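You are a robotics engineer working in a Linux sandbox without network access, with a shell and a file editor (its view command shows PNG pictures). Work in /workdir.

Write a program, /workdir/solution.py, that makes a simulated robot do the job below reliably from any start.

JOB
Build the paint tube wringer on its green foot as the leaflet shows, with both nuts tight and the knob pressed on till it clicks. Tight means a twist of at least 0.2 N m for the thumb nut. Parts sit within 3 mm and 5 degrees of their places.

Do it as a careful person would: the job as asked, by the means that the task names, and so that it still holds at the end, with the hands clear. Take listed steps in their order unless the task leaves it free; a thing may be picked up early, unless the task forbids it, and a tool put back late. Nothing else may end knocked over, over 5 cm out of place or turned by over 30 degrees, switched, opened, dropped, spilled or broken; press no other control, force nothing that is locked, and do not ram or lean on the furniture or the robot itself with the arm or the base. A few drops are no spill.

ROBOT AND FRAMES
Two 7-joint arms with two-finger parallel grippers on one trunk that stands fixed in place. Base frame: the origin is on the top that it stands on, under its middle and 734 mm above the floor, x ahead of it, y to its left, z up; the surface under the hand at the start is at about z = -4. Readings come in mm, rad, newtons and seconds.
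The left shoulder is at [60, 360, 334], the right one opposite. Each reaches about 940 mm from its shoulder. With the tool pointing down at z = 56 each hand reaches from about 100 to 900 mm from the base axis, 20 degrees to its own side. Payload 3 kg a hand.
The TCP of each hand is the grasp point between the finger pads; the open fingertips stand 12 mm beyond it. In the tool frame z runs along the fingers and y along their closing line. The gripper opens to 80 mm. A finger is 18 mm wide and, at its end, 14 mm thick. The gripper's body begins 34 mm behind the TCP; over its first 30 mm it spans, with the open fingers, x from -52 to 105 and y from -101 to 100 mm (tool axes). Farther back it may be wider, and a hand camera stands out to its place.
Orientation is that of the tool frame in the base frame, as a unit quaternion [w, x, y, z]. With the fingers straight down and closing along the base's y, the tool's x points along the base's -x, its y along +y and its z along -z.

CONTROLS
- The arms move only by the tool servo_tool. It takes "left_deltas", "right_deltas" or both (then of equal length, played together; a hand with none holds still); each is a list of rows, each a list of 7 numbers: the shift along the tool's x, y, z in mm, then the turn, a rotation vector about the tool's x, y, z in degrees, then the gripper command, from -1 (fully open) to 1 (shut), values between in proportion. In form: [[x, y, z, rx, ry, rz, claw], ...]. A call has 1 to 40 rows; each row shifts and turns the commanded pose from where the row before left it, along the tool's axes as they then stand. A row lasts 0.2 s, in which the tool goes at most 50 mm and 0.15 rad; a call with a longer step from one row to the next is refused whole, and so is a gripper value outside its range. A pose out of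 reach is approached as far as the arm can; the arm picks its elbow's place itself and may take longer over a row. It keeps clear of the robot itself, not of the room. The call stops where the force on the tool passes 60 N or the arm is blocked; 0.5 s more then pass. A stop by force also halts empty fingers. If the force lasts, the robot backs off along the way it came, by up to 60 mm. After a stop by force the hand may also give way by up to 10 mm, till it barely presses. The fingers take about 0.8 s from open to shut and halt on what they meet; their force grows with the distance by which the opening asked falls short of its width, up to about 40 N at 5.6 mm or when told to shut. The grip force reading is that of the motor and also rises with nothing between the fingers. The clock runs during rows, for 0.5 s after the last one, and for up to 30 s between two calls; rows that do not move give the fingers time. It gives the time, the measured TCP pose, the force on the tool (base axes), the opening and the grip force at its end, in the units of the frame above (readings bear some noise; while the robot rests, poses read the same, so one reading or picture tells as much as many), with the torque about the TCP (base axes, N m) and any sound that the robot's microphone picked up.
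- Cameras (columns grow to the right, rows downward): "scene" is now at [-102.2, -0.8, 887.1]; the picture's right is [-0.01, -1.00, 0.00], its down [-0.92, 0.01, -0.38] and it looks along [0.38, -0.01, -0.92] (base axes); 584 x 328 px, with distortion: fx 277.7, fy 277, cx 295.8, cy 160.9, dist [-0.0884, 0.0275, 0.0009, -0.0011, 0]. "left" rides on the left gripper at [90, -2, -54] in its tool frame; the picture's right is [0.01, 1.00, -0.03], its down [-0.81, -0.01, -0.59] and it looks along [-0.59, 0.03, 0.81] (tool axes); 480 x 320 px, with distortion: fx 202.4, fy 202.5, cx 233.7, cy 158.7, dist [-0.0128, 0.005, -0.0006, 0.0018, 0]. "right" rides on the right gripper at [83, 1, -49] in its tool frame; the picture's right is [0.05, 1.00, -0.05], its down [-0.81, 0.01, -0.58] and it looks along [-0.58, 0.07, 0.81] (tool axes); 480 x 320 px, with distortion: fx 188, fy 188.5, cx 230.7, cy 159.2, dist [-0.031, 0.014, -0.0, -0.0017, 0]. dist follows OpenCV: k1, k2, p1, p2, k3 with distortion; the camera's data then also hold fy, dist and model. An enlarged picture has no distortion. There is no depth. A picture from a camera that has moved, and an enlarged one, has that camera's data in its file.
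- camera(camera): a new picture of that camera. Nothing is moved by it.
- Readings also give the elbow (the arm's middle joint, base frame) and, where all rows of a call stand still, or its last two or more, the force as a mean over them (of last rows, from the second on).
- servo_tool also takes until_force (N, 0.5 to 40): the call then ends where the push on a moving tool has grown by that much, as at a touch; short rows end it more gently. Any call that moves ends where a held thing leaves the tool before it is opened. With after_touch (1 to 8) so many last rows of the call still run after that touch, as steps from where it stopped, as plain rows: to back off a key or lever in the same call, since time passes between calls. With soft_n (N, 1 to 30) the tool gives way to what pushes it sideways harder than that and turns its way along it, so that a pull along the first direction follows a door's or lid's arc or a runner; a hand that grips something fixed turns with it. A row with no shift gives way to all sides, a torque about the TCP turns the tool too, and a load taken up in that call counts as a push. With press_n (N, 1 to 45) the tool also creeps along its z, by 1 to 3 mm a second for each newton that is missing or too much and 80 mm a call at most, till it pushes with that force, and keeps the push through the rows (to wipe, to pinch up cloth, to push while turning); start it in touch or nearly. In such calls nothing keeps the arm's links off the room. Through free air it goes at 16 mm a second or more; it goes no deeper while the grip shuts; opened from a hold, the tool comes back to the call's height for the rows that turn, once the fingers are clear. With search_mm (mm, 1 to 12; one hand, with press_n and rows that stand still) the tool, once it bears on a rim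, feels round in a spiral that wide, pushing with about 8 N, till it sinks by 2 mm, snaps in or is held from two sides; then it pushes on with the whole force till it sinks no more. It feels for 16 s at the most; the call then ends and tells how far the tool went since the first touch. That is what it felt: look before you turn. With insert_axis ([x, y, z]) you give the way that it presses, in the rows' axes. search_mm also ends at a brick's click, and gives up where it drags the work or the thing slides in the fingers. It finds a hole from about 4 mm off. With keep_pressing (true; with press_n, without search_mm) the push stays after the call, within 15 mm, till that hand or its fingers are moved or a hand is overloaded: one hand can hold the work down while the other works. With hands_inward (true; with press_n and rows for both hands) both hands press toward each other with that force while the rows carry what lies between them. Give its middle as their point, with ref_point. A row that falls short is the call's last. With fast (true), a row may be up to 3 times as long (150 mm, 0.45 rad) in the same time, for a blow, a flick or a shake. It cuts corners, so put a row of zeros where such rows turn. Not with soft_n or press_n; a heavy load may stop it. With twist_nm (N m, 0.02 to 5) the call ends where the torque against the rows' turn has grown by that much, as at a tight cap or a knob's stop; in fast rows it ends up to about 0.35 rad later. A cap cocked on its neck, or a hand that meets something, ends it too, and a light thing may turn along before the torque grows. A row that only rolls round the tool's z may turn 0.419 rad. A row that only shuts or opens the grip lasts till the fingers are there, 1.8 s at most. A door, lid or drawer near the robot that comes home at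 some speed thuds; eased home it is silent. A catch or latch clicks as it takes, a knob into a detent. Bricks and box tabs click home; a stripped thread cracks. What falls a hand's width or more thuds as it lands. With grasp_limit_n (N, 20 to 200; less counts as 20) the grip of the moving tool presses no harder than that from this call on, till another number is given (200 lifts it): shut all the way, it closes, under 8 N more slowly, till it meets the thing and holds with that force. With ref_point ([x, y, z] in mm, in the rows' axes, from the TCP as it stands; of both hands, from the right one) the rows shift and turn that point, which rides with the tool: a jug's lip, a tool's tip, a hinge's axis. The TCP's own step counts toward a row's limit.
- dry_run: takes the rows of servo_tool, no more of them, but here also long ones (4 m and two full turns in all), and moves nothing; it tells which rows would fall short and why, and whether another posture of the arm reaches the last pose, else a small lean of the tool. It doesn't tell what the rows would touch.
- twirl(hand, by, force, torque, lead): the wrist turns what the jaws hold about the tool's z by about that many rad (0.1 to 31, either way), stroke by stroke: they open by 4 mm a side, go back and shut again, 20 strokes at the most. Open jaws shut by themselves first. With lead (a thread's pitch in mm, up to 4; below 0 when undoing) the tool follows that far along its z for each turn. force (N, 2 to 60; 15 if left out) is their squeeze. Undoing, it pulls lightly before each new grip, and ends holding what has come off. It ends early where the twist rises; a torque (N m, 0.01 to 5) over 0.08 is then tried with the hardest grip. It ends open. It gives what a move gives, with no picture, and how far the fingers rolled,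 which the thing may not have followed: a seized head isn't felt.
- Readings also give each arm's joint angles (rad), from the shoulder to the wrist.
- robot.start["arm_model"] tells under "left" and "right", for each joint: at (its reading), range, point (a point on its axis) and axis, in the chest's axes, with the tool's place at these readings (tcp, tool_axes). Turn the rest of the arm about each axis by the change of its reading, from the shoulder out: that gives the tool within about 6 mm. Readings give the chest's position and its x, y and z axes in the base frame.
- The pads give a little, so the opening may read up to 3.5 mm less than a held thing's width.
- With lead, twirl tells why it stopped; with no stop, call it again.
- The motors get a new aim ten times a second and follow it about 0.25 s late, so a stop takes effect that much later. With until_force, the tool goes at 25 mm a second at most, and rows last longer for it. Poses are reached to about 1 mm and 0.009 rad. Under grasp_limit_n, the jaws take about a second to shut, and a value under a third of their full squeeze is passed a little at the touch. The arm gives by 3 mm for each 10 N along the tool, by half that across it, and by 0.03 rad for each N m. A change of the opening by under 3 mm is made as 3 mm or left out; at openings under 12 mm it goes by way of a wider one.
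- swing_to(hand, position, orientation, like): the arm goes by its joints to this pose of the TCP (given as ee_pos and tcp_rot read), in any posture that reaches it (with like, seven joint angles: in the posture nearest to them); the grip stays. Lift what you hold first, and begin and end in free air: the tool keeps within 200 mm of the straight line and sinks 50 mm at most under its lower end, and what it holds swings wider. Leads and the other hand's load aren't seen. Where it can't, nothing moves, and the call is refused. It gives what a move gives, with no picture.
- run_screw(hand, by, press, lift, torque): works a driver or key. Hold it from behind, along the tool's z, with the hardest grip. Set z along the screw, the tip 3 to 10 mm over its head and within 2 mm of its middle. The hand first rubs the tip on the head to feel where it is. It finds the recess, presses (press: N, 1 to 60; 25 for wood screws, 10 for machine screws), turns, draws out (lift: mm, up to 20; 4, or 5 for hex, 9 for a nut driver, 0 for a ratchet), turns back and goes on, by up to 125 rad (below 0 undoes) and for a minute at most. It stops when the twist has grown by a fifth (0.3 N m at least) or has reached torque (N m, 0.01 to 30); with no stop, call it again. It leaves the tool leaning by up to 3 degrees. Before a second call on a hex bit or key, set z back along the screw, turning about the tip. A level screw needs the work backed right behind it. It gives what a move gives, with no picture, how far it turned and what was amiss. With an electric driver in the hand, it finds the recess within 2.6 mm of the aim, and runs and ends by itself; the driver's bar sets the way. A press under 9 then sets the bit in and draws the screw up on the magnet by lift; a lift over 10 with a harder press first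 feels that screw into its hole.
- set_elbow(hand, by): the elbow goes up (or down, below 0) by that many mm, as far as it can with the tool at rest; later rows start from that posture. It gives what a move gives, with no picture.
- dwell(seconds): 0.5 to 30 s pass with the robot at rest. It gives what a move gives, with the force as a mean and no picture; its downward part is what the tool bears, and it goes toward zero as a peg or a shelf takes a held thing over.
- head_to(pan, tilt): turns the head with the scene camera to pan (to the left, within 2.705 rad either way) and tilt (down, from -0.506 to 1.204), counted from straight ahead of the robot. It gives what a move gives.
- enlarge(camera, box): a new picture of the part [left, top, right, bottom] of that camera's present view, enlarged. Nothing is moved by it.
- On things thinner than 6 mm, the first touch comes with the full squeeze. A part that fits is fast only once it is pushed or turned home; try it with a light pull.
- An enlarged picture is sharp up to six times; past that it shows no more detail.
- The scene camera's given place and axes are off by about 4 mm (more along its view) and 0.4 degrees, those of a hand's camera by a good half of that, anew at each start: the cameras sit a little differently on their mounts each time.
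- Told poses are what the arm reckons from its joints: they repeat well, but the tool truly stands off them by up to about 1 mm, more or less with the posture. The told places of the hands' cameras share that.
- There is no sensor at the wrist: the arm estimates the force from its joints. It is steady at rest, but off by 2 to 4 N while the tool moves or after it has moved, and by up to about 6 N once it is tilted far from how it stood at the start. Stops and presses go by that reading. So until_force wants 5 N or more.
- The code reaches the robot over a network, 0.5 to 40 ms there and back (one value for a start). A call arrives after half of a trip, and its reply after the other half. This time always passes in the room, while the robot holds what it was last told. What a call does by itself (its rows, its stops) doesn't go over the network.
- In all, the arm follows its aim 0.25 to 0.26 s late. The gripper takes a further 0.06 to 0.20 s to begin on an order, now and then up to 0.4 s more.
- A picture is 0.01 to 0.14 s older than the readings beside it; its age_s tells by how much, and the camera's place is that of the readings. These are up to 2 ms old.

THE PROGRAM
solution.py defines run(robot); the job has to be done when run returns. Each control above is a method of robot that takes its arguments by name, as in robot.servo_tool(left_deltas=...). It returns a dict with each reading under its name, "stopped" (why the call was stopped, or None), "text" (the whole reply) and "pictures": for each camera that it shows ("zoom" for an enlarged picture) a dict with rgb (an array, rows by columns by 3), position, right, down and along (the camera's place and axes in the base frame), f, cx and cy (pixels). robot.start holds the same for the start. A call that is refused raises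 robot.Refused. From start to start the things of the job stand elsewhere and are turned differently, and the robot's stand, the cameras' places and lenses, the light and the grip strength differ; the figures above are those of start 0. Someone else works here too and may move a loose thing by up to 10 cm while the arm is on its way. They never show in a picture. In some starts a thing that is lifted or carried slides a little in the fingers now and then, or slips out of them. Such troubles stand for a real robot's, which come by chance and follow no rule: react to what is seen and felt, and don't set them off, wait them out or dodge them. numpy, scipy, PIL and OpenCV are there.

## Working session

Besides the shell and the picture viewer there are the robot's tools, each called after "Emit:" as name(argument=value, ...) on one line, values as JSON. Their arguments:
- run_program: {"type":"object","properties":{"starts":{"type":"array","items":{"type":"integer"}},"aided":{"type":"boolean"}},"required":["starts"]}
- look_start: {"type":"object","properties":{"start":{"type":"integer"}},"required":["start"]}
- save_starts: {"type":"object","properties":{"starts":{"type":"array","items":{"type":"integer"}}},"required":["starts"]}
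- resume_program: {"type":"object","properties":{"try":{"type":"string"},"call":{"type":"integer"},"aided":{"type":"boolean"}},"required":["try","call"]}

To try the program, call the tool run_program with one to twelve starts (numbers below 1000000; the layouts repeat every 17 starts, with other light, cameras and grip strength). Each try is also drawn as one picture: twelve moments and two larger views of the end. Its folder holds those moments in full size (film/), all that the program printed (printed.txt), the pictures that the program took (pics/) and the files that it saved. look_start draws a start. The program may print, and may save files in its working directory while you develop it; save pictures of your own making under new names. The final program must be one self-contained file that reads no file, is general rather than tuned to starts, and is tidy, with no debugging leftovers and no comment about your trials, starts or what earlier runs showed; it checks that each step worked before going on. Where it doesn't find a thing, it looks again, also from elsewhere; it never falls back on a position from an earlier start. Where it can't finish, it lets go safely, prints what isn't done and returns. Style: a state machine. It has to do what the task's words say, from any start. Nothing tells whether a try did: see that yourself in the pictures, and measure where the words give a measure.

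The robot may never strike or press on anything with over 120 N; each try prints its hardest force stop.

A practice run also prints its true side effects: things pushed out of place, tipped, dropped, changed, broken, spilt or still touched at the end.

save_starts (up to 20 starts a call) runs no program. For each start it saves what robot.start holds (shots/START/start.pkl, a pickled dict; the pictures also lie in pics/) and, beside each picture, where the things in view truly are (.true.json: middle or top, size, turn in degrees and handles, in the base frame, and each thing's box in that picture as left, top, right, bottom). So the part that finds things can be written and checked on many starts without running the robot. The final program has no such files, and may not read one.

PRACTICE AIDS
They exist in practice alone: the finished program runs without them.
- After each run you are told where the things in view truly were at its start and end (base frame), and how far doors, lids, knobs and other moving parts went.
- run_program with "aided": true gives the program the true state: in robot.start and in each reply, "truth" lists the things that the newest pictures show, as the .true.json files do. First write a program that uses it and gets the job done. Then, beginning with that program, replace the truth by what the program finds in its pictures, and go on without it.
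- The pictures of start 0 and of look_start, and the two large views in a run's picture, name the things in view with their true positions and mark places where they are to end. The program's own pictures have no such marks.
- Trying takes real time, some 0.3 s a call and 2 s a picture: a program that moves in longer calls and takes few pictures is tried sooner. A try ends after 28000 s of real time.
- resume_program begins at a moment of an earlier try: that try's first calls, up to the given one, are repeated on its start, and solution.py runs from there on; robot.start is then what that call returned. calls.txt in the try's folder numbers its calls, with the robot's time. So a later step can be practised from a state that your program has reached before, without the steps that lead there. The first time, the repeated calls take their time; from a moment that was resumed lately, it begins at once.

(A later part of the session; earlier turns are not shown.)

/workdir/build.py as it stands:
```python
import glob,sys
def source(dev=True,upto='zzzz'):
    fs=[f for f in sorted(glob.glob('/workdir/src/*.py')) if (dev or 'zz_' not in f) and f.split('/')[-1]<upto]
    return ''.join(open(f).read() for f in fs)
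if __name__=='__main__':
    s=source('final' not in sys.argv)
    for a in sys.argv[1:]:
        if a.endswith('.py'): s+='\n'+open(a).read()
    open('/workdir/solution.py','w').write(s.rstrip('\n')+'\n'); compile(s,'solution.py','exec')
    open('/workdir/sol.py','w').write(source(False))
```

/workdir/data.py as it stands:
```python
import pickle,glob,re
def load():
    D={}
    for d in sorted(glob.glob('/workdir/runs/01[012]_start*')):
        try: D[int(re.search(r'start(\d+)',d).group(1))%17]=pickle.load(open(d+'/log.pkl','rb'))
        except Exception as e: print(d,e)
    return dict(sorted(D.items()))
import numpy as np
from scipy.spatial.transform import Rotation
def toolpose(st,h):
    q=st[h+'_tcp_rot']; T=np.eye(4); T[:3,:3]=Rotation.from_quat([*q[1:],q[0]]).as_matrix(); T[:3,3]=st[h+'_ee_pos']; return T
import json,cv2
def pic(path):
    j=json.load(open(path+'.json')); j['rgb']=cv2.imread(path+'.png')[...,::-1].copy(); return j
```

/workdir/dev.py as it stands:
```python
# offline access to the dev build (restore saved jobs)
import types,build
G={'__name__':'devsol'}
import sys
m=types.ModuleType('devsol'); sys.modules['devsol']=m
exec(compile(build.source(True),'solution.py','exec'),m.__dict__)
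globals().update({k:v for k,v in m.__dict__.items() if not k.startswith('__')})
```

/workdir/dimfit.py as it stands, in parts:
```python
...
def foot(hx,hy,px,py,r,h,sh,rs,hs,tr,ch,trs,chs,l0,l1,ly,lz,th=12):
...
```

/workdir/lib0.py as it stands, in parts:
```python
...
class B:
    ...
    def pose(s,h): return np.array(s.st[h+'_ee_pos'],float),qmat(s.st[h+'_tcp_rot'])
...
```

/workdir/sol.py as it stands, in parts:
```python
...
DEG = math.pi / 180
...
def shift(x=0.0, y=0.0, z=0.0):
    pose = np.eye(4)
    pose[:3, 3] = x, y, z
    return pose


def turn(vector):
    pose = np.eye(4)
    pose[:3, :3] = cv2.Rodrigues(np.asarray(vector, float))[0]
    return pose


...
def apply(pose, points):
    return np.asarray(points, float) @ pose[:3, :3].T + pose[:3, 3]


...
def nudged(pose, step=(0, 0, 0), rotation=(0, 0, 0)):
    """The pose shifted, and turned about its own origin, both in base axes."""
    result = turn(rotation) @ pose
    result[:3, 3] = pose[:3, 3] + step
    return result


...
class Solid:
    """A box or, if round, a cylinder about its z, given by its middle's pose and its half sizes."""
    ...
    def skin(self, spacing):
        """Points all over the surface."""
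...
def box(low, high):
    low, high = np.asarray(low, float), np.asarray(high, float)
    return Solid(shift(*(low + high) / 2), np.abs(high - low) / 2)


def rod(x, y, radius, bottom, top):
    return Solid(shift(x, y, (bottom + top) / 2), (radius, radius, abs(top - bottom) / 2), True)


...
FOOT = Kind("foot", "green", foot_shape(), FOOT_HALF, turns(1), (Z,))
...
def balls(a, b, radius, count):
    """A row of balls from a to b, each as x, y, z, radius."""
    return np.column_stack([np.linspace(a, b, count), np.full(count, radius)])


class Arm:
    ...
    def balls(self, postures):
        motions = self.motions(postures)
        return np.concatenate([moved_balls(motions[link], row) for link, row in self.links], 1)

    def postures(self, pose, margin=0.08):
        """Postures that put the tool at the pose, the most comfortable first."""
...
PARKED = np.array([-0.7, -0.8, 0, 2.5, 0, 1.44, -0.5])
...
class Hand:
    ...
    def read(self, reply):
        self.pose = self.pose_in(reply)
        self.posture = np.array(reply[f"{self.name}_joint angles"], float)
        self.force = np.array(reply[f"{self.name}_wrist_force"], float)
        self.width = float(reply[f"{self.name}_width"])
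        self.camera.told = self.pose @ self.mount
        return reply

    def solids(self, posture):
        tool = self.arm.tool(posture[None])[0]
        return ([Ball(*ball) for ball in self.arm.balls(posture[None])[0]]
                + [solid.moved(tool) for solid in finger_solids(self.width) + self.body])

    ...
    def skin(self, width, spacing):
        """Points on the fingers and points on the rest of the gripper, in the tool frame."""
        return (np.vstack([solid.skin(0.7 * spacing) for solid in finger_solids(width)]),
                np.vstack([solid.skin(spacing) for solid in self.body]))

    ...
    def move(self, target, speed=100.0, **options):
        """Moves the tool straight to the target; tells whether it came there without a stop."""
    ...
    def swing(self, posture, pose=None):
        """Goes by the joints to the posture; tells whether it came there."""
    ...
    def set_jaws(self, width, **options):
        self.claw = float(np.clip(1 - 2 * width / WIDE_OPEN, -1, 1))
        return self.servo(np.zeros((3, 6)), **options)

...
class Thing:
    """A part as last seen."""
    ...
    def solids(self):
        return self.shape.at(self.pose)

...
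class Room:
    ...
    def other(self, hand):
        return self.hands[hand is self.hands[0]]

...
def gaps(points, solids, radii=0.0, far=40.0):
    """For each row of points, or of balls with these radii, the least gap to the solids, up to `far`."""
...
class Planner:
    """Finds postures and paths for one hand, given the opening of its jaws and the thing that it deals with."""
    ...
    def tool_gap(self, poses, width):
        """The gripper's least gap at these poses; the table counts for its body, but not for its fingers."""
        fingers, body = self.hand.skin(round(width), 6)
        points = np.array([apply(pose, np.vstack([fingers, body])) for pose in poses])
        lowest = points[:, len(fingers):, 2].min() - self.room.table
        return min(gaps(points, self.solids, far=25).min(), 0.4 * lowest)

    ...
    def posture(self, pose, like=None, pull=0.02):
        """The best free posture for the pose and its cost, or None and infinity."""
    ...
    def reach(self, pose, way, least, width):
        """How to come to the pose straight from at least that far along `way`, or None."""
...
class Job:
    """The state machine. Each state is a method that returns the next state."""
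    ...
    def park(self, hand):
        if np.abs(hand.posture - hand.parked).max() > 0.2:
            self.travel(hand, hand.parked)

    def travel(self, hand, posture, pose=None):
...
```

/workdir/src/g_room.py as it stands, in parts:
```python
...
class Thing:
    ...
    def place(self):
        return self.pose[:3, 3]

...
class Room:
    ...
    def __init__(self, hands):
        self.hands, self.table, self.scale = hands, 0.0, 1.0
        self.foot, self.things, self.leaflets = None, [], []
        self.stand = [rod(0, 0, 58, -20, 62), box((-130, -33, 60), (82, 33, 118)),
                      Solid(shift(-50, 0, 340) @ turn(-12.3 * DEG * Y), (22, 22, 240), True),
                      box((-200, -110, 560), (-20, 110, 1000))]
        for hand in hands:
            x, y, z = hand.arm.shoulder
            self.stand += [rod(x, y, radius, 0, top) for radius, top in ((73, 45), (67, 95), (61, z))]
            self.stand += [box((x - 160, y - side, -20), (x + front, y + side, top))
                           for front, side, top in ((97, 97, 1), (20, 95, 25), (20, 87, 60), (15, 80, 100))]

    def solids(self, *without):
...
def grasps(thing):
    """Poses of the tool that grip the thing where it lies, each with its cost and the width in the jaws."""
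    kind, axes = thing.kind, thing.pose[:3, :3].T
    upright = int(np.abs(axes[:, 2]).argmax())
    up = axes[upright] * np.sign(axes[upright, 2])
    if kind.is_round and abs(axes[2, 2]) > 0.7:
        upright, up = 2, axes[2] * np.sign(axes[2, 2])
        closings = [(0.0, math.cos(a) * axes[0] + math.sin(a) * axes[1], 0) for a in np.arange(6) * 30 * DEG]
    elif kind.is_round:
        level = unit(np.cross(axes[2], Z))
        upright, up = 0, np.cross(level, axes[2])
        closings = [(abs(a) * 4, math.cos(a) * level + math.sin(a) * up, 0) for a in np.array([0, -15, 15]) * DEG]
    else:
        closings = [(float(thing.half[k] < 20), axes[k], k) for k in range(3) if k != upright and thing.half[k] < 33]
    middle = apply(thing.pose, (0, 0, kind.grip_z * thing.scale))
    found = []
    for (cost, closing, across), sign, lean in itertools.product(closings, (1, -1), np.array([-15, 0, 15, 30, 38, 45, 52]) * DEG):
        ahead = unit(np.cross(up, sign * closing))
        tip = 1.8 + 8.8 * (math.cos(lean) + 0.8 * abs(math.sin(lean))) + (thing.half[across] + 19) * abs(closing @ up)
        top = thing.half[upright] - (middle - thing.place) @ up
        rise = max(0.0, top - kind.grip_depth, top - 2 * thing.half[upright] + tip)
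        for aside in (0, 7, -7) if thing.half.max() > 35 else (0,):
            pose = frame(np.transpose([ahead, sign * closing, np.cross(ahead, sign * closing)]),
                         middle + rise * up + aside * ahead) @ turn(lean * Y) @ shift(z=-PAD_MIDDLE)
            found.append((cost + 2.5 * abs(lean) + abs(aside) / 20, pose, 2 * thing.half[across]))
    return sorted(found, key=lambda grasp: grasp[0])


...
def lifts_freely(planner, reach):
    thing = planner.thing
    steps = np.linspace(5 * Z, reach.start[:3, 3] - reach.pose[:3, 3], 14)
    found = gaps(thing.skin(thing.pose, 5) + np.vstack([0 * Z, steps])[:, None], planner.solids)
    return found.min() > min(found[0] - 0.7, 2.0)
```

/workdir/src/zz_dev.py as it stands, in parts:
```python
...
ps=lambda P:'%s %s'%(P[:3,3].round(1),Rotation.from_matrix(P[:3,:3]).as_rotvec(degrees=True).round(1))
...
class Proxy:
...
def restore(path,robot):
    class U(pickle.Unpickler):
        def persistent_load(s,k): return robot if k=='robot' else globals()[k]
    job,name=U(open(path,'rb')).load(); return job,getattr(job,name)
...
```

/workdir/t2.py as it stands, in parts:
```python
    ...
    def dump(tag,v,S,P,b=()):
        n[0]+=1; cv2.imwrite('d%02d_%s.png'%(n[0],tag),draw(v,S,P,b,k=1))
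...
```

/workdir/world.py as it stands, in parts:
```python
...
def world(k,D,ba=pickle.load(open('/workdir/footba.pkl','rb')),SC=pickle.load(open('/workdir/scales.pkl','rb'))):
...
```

View /tmp/l.png

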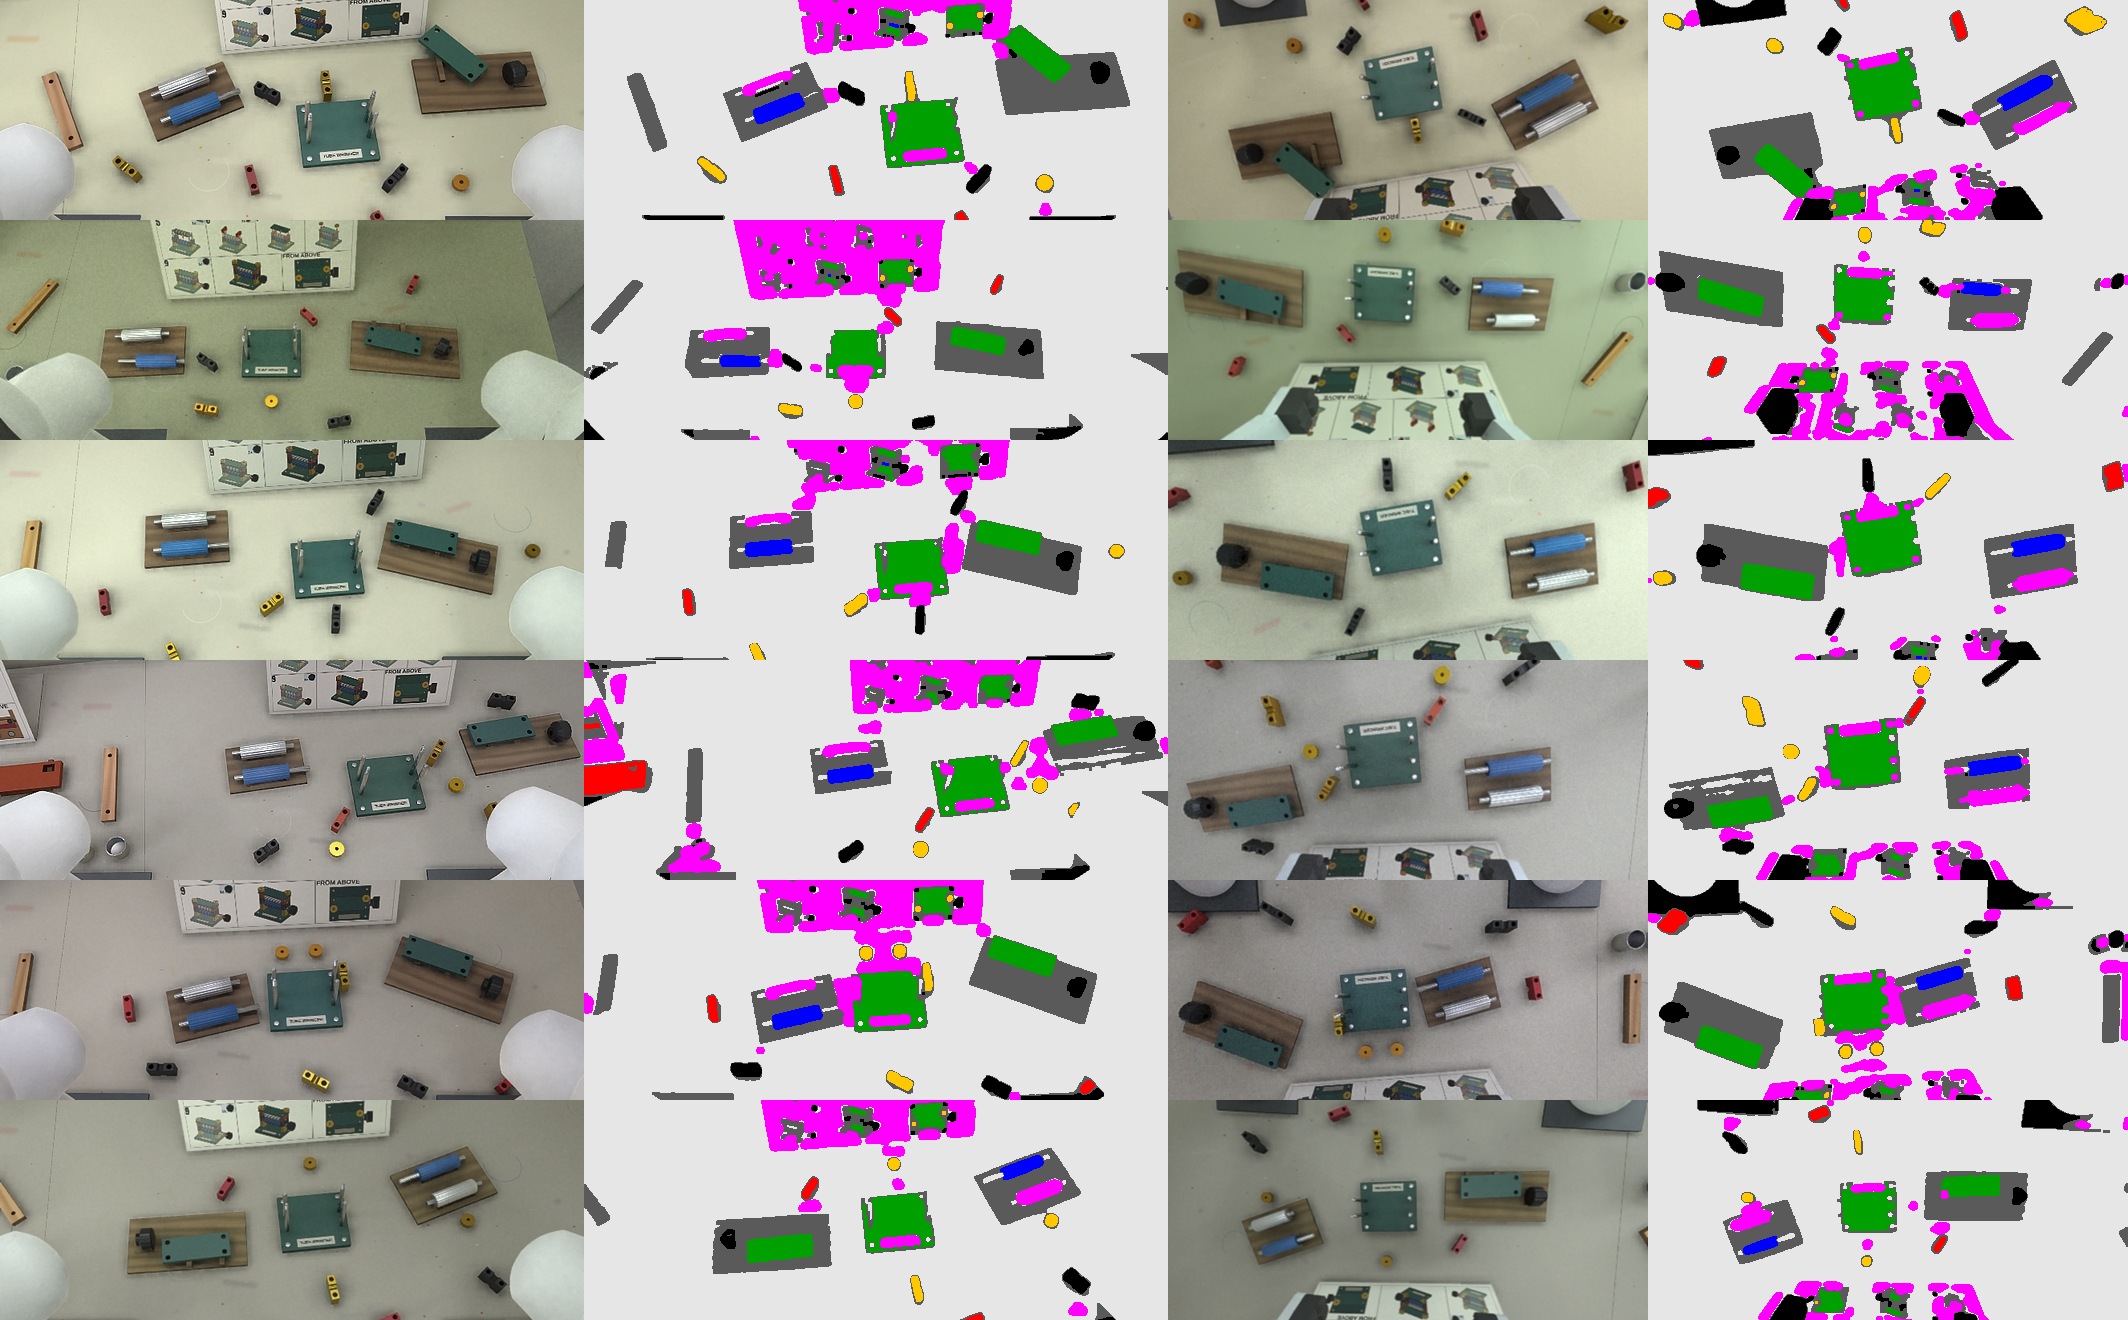

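```bash
cd /workdir
grep -n "" runs/024_start0/calls.txt | sed -n 250,262p; cat > /tmp/g.py <<'E'
from dev import *
job,st=restore('runs/024_start0/job251.pkl',None); R=job.room
st(); p=job.plan; h=p.hand; print(h.name,ps(p.reach.pose),p.reach.posture)
f,b=h.skin(36,6)
for d in (0,10,20,30):
    e=nudged(p.reach.pose,d*Z); Q=h.arm.postures(e); qq=Q[np.argmin(((Q-p.reach.posture)**2).sum(1))]; B=h.arm.balls(qq[None])[:,7:]; o=R.other(h).solids(PARKED)
    print(d,[round(float(gaps(apply(e,b)[None],[s],far=99)[0])) for s in R.stand],gaps(apply(e,f)[None],R.stand,far=99),gaps(B[...,:3],R.stand,B[...,3],99),gaps(B[...,:3],o,B[...,3],99))
import json,glob
for f in sorted(glob.glob('runs/024_start0/pics/*.json'))[4:9]: print(f,json.load(open(f))['position'])
print(apply(p.reach.pose,h.mount[:3,3]))
E
python3 - < /tmp/g.py
```

```text
250:250 423.5 s enlarge
251:251 423.5 s enlarge
252:252 425.3 s servo_tool
253:253 428.6 s swing_to
254:254 428.6 s enlarge
255:255 429.9 s servo_tool
256:256 429.9 s enlarge
257:257 430.7 s servo_tool
258:258 432.2 s servo_tool
259:259 432.9 s servo_tool
260:260 434.4 s servo_tool
261:261 434.4 s enlarge
262:262 437.0 s swing_to
left [ 127.7 -211.8   11.2] [174.   27.6 -22.9] [ 0.87  0.56  0.5   2.15  0.01  0.48 -1.53]
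0 [88, 82, 99, 99, 99, 99, 99, 99, 99, 99, 99, 28, 33, 39, 41, 52, 38, 46] [17.18] [78.11] [59.59]
10 [88, 82, 99, 99, 99, 99, 99, 99, 99, 99, 99, 31, 33, 39, 51, 60, 41, 46] [20.48] [80.77] [54.6]
20 [88, 82, 99, 99, 99, 99, 99, 99, 99, 99, 99, 37, 33, 39, 60, 67, 46, 46] [27.26] [80.77] [50.07]
30 [90, 82, 99, 99, 99, 99, 99, 99, 99, 99, 99, 44, 33, 39, 70, 74, 53, 46] [34.82] [80.77] [45.78]
runs/024_start0/pics/290_zoom.json [217.2, -543.3, 487.5]
runs/024_start0/pics/293_zoom.json [239.3, -175.5, 102.3]
runs/024_start0/pics/295_zoom.json [236.8, -190.6, 77.2]
runs/024_start0/pics/300_zoom.json [253.0, -184.8, 140.6]
runs/024_start0/pics/302_zoom.json [431.5, 9.4, 207.7]
[ 223.79 -179.81   39.5 ]
```

```bash
cd /workdir; cat > t8.py <<'E'
def run(robot):
    import re,world
    rb=Proxy(robot); job=Job(rb); R=job.room
    for h in job.hands: h.swing(h.parked); h.set_jaws(40)
    R.table=-3.7; R.scale=.9467; R.foot=Thing(FOOT,shift(343.1,11,7.7)@turn(-5.1*DEG*Z),R.scale)
    W=world.world(0,world.load()); R.leaflets=[Solid(s.pose,s.half) for s in W.leaflets]
    K={k.name:k for k in globals().values() if isinstance(k,Kind)}
    R.things=[Thing(K[t.kind.name],t.pose,R.scale) for t in W.things]; out=[]
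    for hi,base,az,yaw,lean in [(0,(60,-360),az,yaw,lean) for az,yaw,lean in ((50,0,0),(50,180,0),(50,45,0),(50,45,-15),(50,180,30),(20,0,0),(0,180,0),(0,180,20),(-15,180,30))]+[(1,(60,-360),az,yaw,lean) for az,yaw,lean in ((-20,0,0),(-20,90,0),(-20,45,0),(-20,180,0),(-20,180,15),(-20,180,30),(-20,135,30),(-20,225,30),(-20,180,45),(-60,180,15))]:
        h=job.hands[hi]; job.park(R.other(h)); d=turn(az*DEG*Z)[:3,0]; base=np.array([*base,32.])
        p=shift(*base+215*d)@turn((az+yaw)*DEG*Z)@turn(math.pi*X)@turn(lean*DEG*Y); up=nudged(p,60*Z)
        P=Planner(R,h); q,c=P.posture(nudged(p,-30*d)); q,c=P.posture(up,q,3 if q is not None else .02)
        if q is None or P.tool_gap([p],40)<5: print('none'); continue
        try: job.travel(h,q,up)
        except Exception as e: print(e); continue
        h.move(p,60,until_force=10)
        t=robot.dry_run(**{h.name+'_deltas':[[*(-d*5)@p[:3,:3],0,0,0,-1]]*24})['text']; m=re.search(r'\(row (\d+): (.*?);.*?by ([\d.]+)',t)
        h.move(nudged(p,-120*d),40,until_force=10); e=h.pose; qq=h.posture
        f,b=h.skin(40,6); B=h.arm.balls(qq[None])[:,7:]
        o=R.other(h).solids(R.other(h).posture); col=[rod(60,-360,56,141,334)]
        print(h.name,az,yaw,lean,'r=%.0f/%.0f'%(np.linalg.norm((e[:3,3]-base)[:2]),215-(int(m[1])*5-float(m[3]))),m[2][-12:],'tool-stand %.0f tool-col %.0f arm-col %.0f arm-other %.0f'%(gaps(apply(e,b)[None],R.stand,far=99)[0],gaps(apply(e,b)[None],col,far=99)[0],gaps(B[...,:3],col,B[...,3],99)[0],gaps(B[...,:3],o,B[...,3],99)[0]),qq)
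        out.append((hi,qq,R.other(h).posture))
        h.move(p,40,until_force=10); h.move(up,60)
    pickle.dump((out,robot.start),open('log.pkl','wb'))
E
python3 build.py t8.py
```

```text
(no output)
```

Emit:
run_program(starts=[0], aided=true)

```text
start 0: the program ran to its end; ended at 180 s after 82 calls; force stops 0; side effects: none; picture: runs/027_start0/film.png
truly, at the start (base frame, mm): brass saddle middle [399.0, -136.0, 11.0], turned -42.0 degrees; brass saddle middle [80.0, 152.0, 11.0], turned 47.0 degrees; spacer block middle [303.0, 283.0, 11.0], turned 25.0 degrees; spacer block middle [251.0, -183.0, 11.0], turned -107.0 degrees; top block middle [287.0, 101.0, 6.0], turned 166.0 degrees; top block middle [422.0, -2.0, 6.0], turned 58.0 degrees; drive roller middle [386.0, 268.0, 17.0], turned 153.0 degrees; top roller middle [449.0, 251.0, 17.0], turned -27.0 degrees; bridge plate middle [432.0, -255.0, 18.0], turned -89.0 degrees; thumb nut middle [127.0, -212.0, 3.0], turned -162.0 degrees; thumb nut middle [270.0, -281.0, 3.0], turned -48.0 degrees; winding knob middle [401.0, -366.0, 24.0], turned 29.0 degrees; leaflet middle [616.0, 30.0, 129.0], turned -91.0 degrees; roller board middle [419.0, 266.0, 2.0], turned -117.0 degrees; bridge board middle [402.0, -292.0, 5.0], turned -89.0 degrees
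truly, at the end (base frame, mm): brass saddle middle [80.0, 152.0, 11.0], turned 47.0 degrees; spacer block middle [303.0, 283.0, 11.0], turned 25.0 degrees; spacer block middle [251.0, -183.0, 11.0], turned -107.0 degrees; top block middle [287.0, 101.0, 6.0], turned 166.0 degrees; top block middle [422.0, -2.0, 6.0], turned 58.0 degrees; drive roller middle [386.0, 268.0, 17.0], turned 153.0 degrees; top roller middle [449.0, 251.0, 17.0], turned -27.0 degrees; thumb nut middle [127.0, -212.0, 3.0], turned -162.0 degrees; thumb nut middle [270.0, -281.0, 3.0], turned -48.0 degrees; winding knob middle [401.0, -366.0, 24.0], turned 29.0 degrees; bridge board middle [402.0, -292.0, 5.0], turned -89.0 degrees; steel cup middle [315.0, 528.0, 11.0], turned -86.0 degrees; steel cup middle [351.0, 643.0, 11.0], turned -60.0 degrees
left 50 0 0 r=174/174 he other arm tool-stand 52 tool-col 71 arm-col 64 arm-other 15 [ 1.09  0.67  0.28  2.   -0.35  0.52 -0.66]
left 50 180 0 r=213/214 robot's body tool-stand 25 tool-col 51 arm-col 99 arm-other 49 [ 0.41  0.93  0.91  2.02 -1.1   0.79 -3.4 ]
none
none
left 50 180 30 r=165/164 robot's body tool-stand 32 tool-col 37 arm-col 99 arm-other 67 [0.75 0.76 0.62 2.14 0.46 0.1  1.6 ]
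left 20 0 0 r=156/155 robot's body tool-stand 37 tool-col 53 arm-col 44 arm-other 10 [ 0.89  0.94  0.54  1.6  -0.63  0.78 -1.08]
it found no way there; nothing moved
left 0 180 20 r=181/180 robot's body tool-stand 29 tool-col 34 arm-col 74 arm-other 33 [ 0.79  1.29  0.79  1.09 -0.49  1.1   1.41]
none
right -20 0 0 r=152/150 robot's body tool-stand 33 tool-col 49 arm-col 40 arm-other 99 [-0.8   0.21  0.11  2.97 -2.55  0.04 -0.93]
right -20 90 0 r=201/200 robot's body tool-stand 32 tool-col 43 arm-col 89 arm-other 99 [-0.53  0.25 -0.13  2.86 -2.34 -0.04 -2.68]
right -20 45 0 r=176/175 robot's body tool-stand 35 tool-col 46 arm-col 65 arm-other 99 [-0.73  0.23  0.04  2.92 -2.41  0.01 -1.85]
right -20 180 0 r=209/209 robot's body tool-stand 27 tool-col 56 arm-col 98 arm-other 99 [-0.21  0.26  0.17  2.85  2.26 -0.06 -1.96]
none
right -20 180 30 r=160/159 robot's body tool-stand 34 tool-col 39 arm-col 98 arm-other 99 [ 1.15  0.42 -1.13  3.    0.87  0.72 -0.58]
right -20 135 30 r=147/145 robot's body tool-stand 29 tool-col 38 arm-col 91 arm-other 99 [ 1.18  0.69 -1.27  3.03  1.39  1.11 -0.43]
right -20 225 30 r=148/145 robot's body tool-stand 36 tool-col 42 arm-col 77 arm-other 99 [ 1.9   1.02 -1.1   3.03  1.36  1.06 -1.23]
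it found no way there; nothing moved
none
```

```bash
cd /workdir
python3 - <<'E'
s=open('src/g_room.py').read()
s=s.replace('''            self.stand += [rod(x, y, radius, 0, top) for radius, top in ((73, 45), (67, 95), (61, z))]
            self.stand += [box((x - 160, y - side, -20), (x + front, y + side, top))
                           for front, side, top in ((97, 97, 1), (20, 95, 25), (20, 87, 60), (15, 80, 100))]
''','''            self.stand += [rod(x, y, radius+27, 0, top) for radius, top in ((73, 45), (67, 95), (61, z))]
            self.stand += [box((x - 160, y - side, -20), (x + front, y + side, top))
                           for front, side, top in ((97, 97, 1), (40, 122, 25), (40, 114, 60), (35, 107, 100))]
''').replace("[-15, 0, 15, 30, 38, 45, 52]","[-30,-22,-15, 0, 15, 30, 38, 45, 52]")
open('src/g_room.py','w').write(s)
E
python3 build.py; cat > /tmp/g.py <<'E'
from world import *
np.set_printoptions(precision=2,suppress=True,linewidth=200)
D=load()
for k,xy in ((2,(196,-456)),(2,(180,-293)),(3,(390,-133)),(11,(182,-392))):
    R=world(k,D); t=min(R.things,key=lambda t:np.linalg.norm(t.place[:2]-xy)); print(k,t.kind.name,t.place,t.pose[:2,0],t.pose[:2,2],R.foot.place)
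    for h in R.hands:
        P=Planner(R,h,t); o=[]
        for c,p,w in grasps(t):
            g=P.tool_gap([p],w+10)
            if g>-3: o.append('%.0f/%.0f/w%.0f:g%.0f,%.1f%s'%(math.degrees(math.atan2(p[1,0],p[0,0])),math.degrees(math.asin(p[2,0])),w,g,P.posture(p)[1],'+' if (r:=P.reach(p,-p[:3,2],65,w+10)) and lifts_freely(P,r) else '' if not r else 'L'))
        print(' ',h.name,*o[:14])
print(h.arm.limits.T)
for k in D:
    R=world(k,D); print(k,sorted(round(min(np.linalg.norm(t.place[:2]-(60,s*360)) for s in (-1,1))) for t in R.things)[:2],round(min(np.linalg.norm(t.place[:2]) for t in R.things)),len(R.things),round(max(np.linalg.norm(t.place-R.foot.place) for t in R.things)),end=' | ')
E
python3 - < /tmp/g.py
```

```text
2 top block [ 196. -456.   -1.] [-0.75 -0.66] [0. 0.] [ 305.   -456.      1.32]
  left -49/0/w43:g-2,inf -49/-15/w43:g-2,inf -49/-22/w43:g-2,inf -49/-30/w43:g-2,inf 131/30/w43:g-2,inf 131/38/w43:g-2,inf 131/45/w43:g-3,inf
  right -49/0/w43:g-2,2.6 -49/-15/w43:g-2,1.2 -49/-22/w43:g-2,2.3 -49/-30/w43:g-2,3.2 131/30/w43:g-2,2.5 131/38/w43:g-2,inf 131/45/w43:g-3,inf
2 brass saddle [ 180. -293.    4.] [ 0.69 -0.72] [0. 0.] [ 305.   -456.      1.32]
  left 44/-15/w43:g3,0.5+ 44/-22/w43:g2,0.4+ 44/-30/w43:g1,0.4 -136/45/w43:g1,0.6 -136/52/w43:g1,0.6
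  right 44/-15/w43:g3,1.6+ 44/-22/w43:g2,1.6 44/-30/w43:g1,3.2 -136/38/w43:g-2,1.8 -136/45/w43:g1,0.8 -136/52/w43:g1,0.4
3 drive roller [ 389.78 -133.42   17.  ] [-0. -0.] [ 0.6 -0.8] [ 345.89 -320.13    6.74]
  left -53/-0/w29:g21,0.3L 127/0/w29:g21,0.2L -53/-0/w29:g15,0.3L -53/-0/w29:g25,0.3L 127/0/w29:g25,0.2L 127/0/w29:g15,0.2L -53/-15/w29:g16,0.3L -53/15/w29:g22,0.4L 127/-15/w29:g16,0.3L 127/15/w29:g17,0.2L -53/-22/w29:g10,0.4L 127/-22/w29:g10,0.3L -53/-15/w29:g13,0.3L -53/-15/w29:g16,0.3L
  right -53/-0/w29:g21,0.2L 127/0/w29:g21,0.2L -53/-0/w29:g15,0.1L -53/-0/w29:g25,0.2L 127/0/w29:g25,0.2L 127/0/w29:g15,0.2L -53/-15/w29:g16,0.2L -53/15/w29:g22,0.3L 127/-15/w29:g16,0.7L 127/15/w29:g17,0.2L -53/-22/w29:g11,0.3L 127/-22/w29:g11,1.4L -53/-15/w29:g13,0.2L -53/-15/w29:g16,0.3L
11 top block [ 182. -392.    4.] [-0.62  0.79] [0. 0.] [349.42 -21.95   5.95]
  left -52/-22/w15:g-2,inf -52/-30/w15:g1,inf 128/52/w15:g1,inf
  right -52/-22/w15:g-2,1.5 -52/-30/w15:g1,1.8 128/52/w15:g1,0.6
[[-2.86 -1.73 -2.86  0.1  -2.86 -0.58 -3.65]
 [ 2.86  1.73  2.86  3.04  2.86  3.12  2.08]]
0 [162, 209] 172 12 382 | 1 [164, 169] 203 12 454 | 2 [137, 166] 342 12 396 | 3 [262, 295] 165 12 428 | 4 [157, 246] 195 12 414 | 5 [139, 152] 188 12 367 | 6 [182, 188] 161 12 413 | 7 [187, 205] 199 12 385 | 8 [178, 235] 148 12 402 | 9 [221, 249] 176 12 442 | 10 [237, 265] 182 12 359 | 11 [126, 181] 184 12 406 | 12 [168, 209] 156 12 344 | 13 [175, 190] 166 12 438 | 14 [154, 205] 160 12 430 | 15 [196, 204] 224 12 407 | 16 [264, 268] 171 12 386 | 
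```

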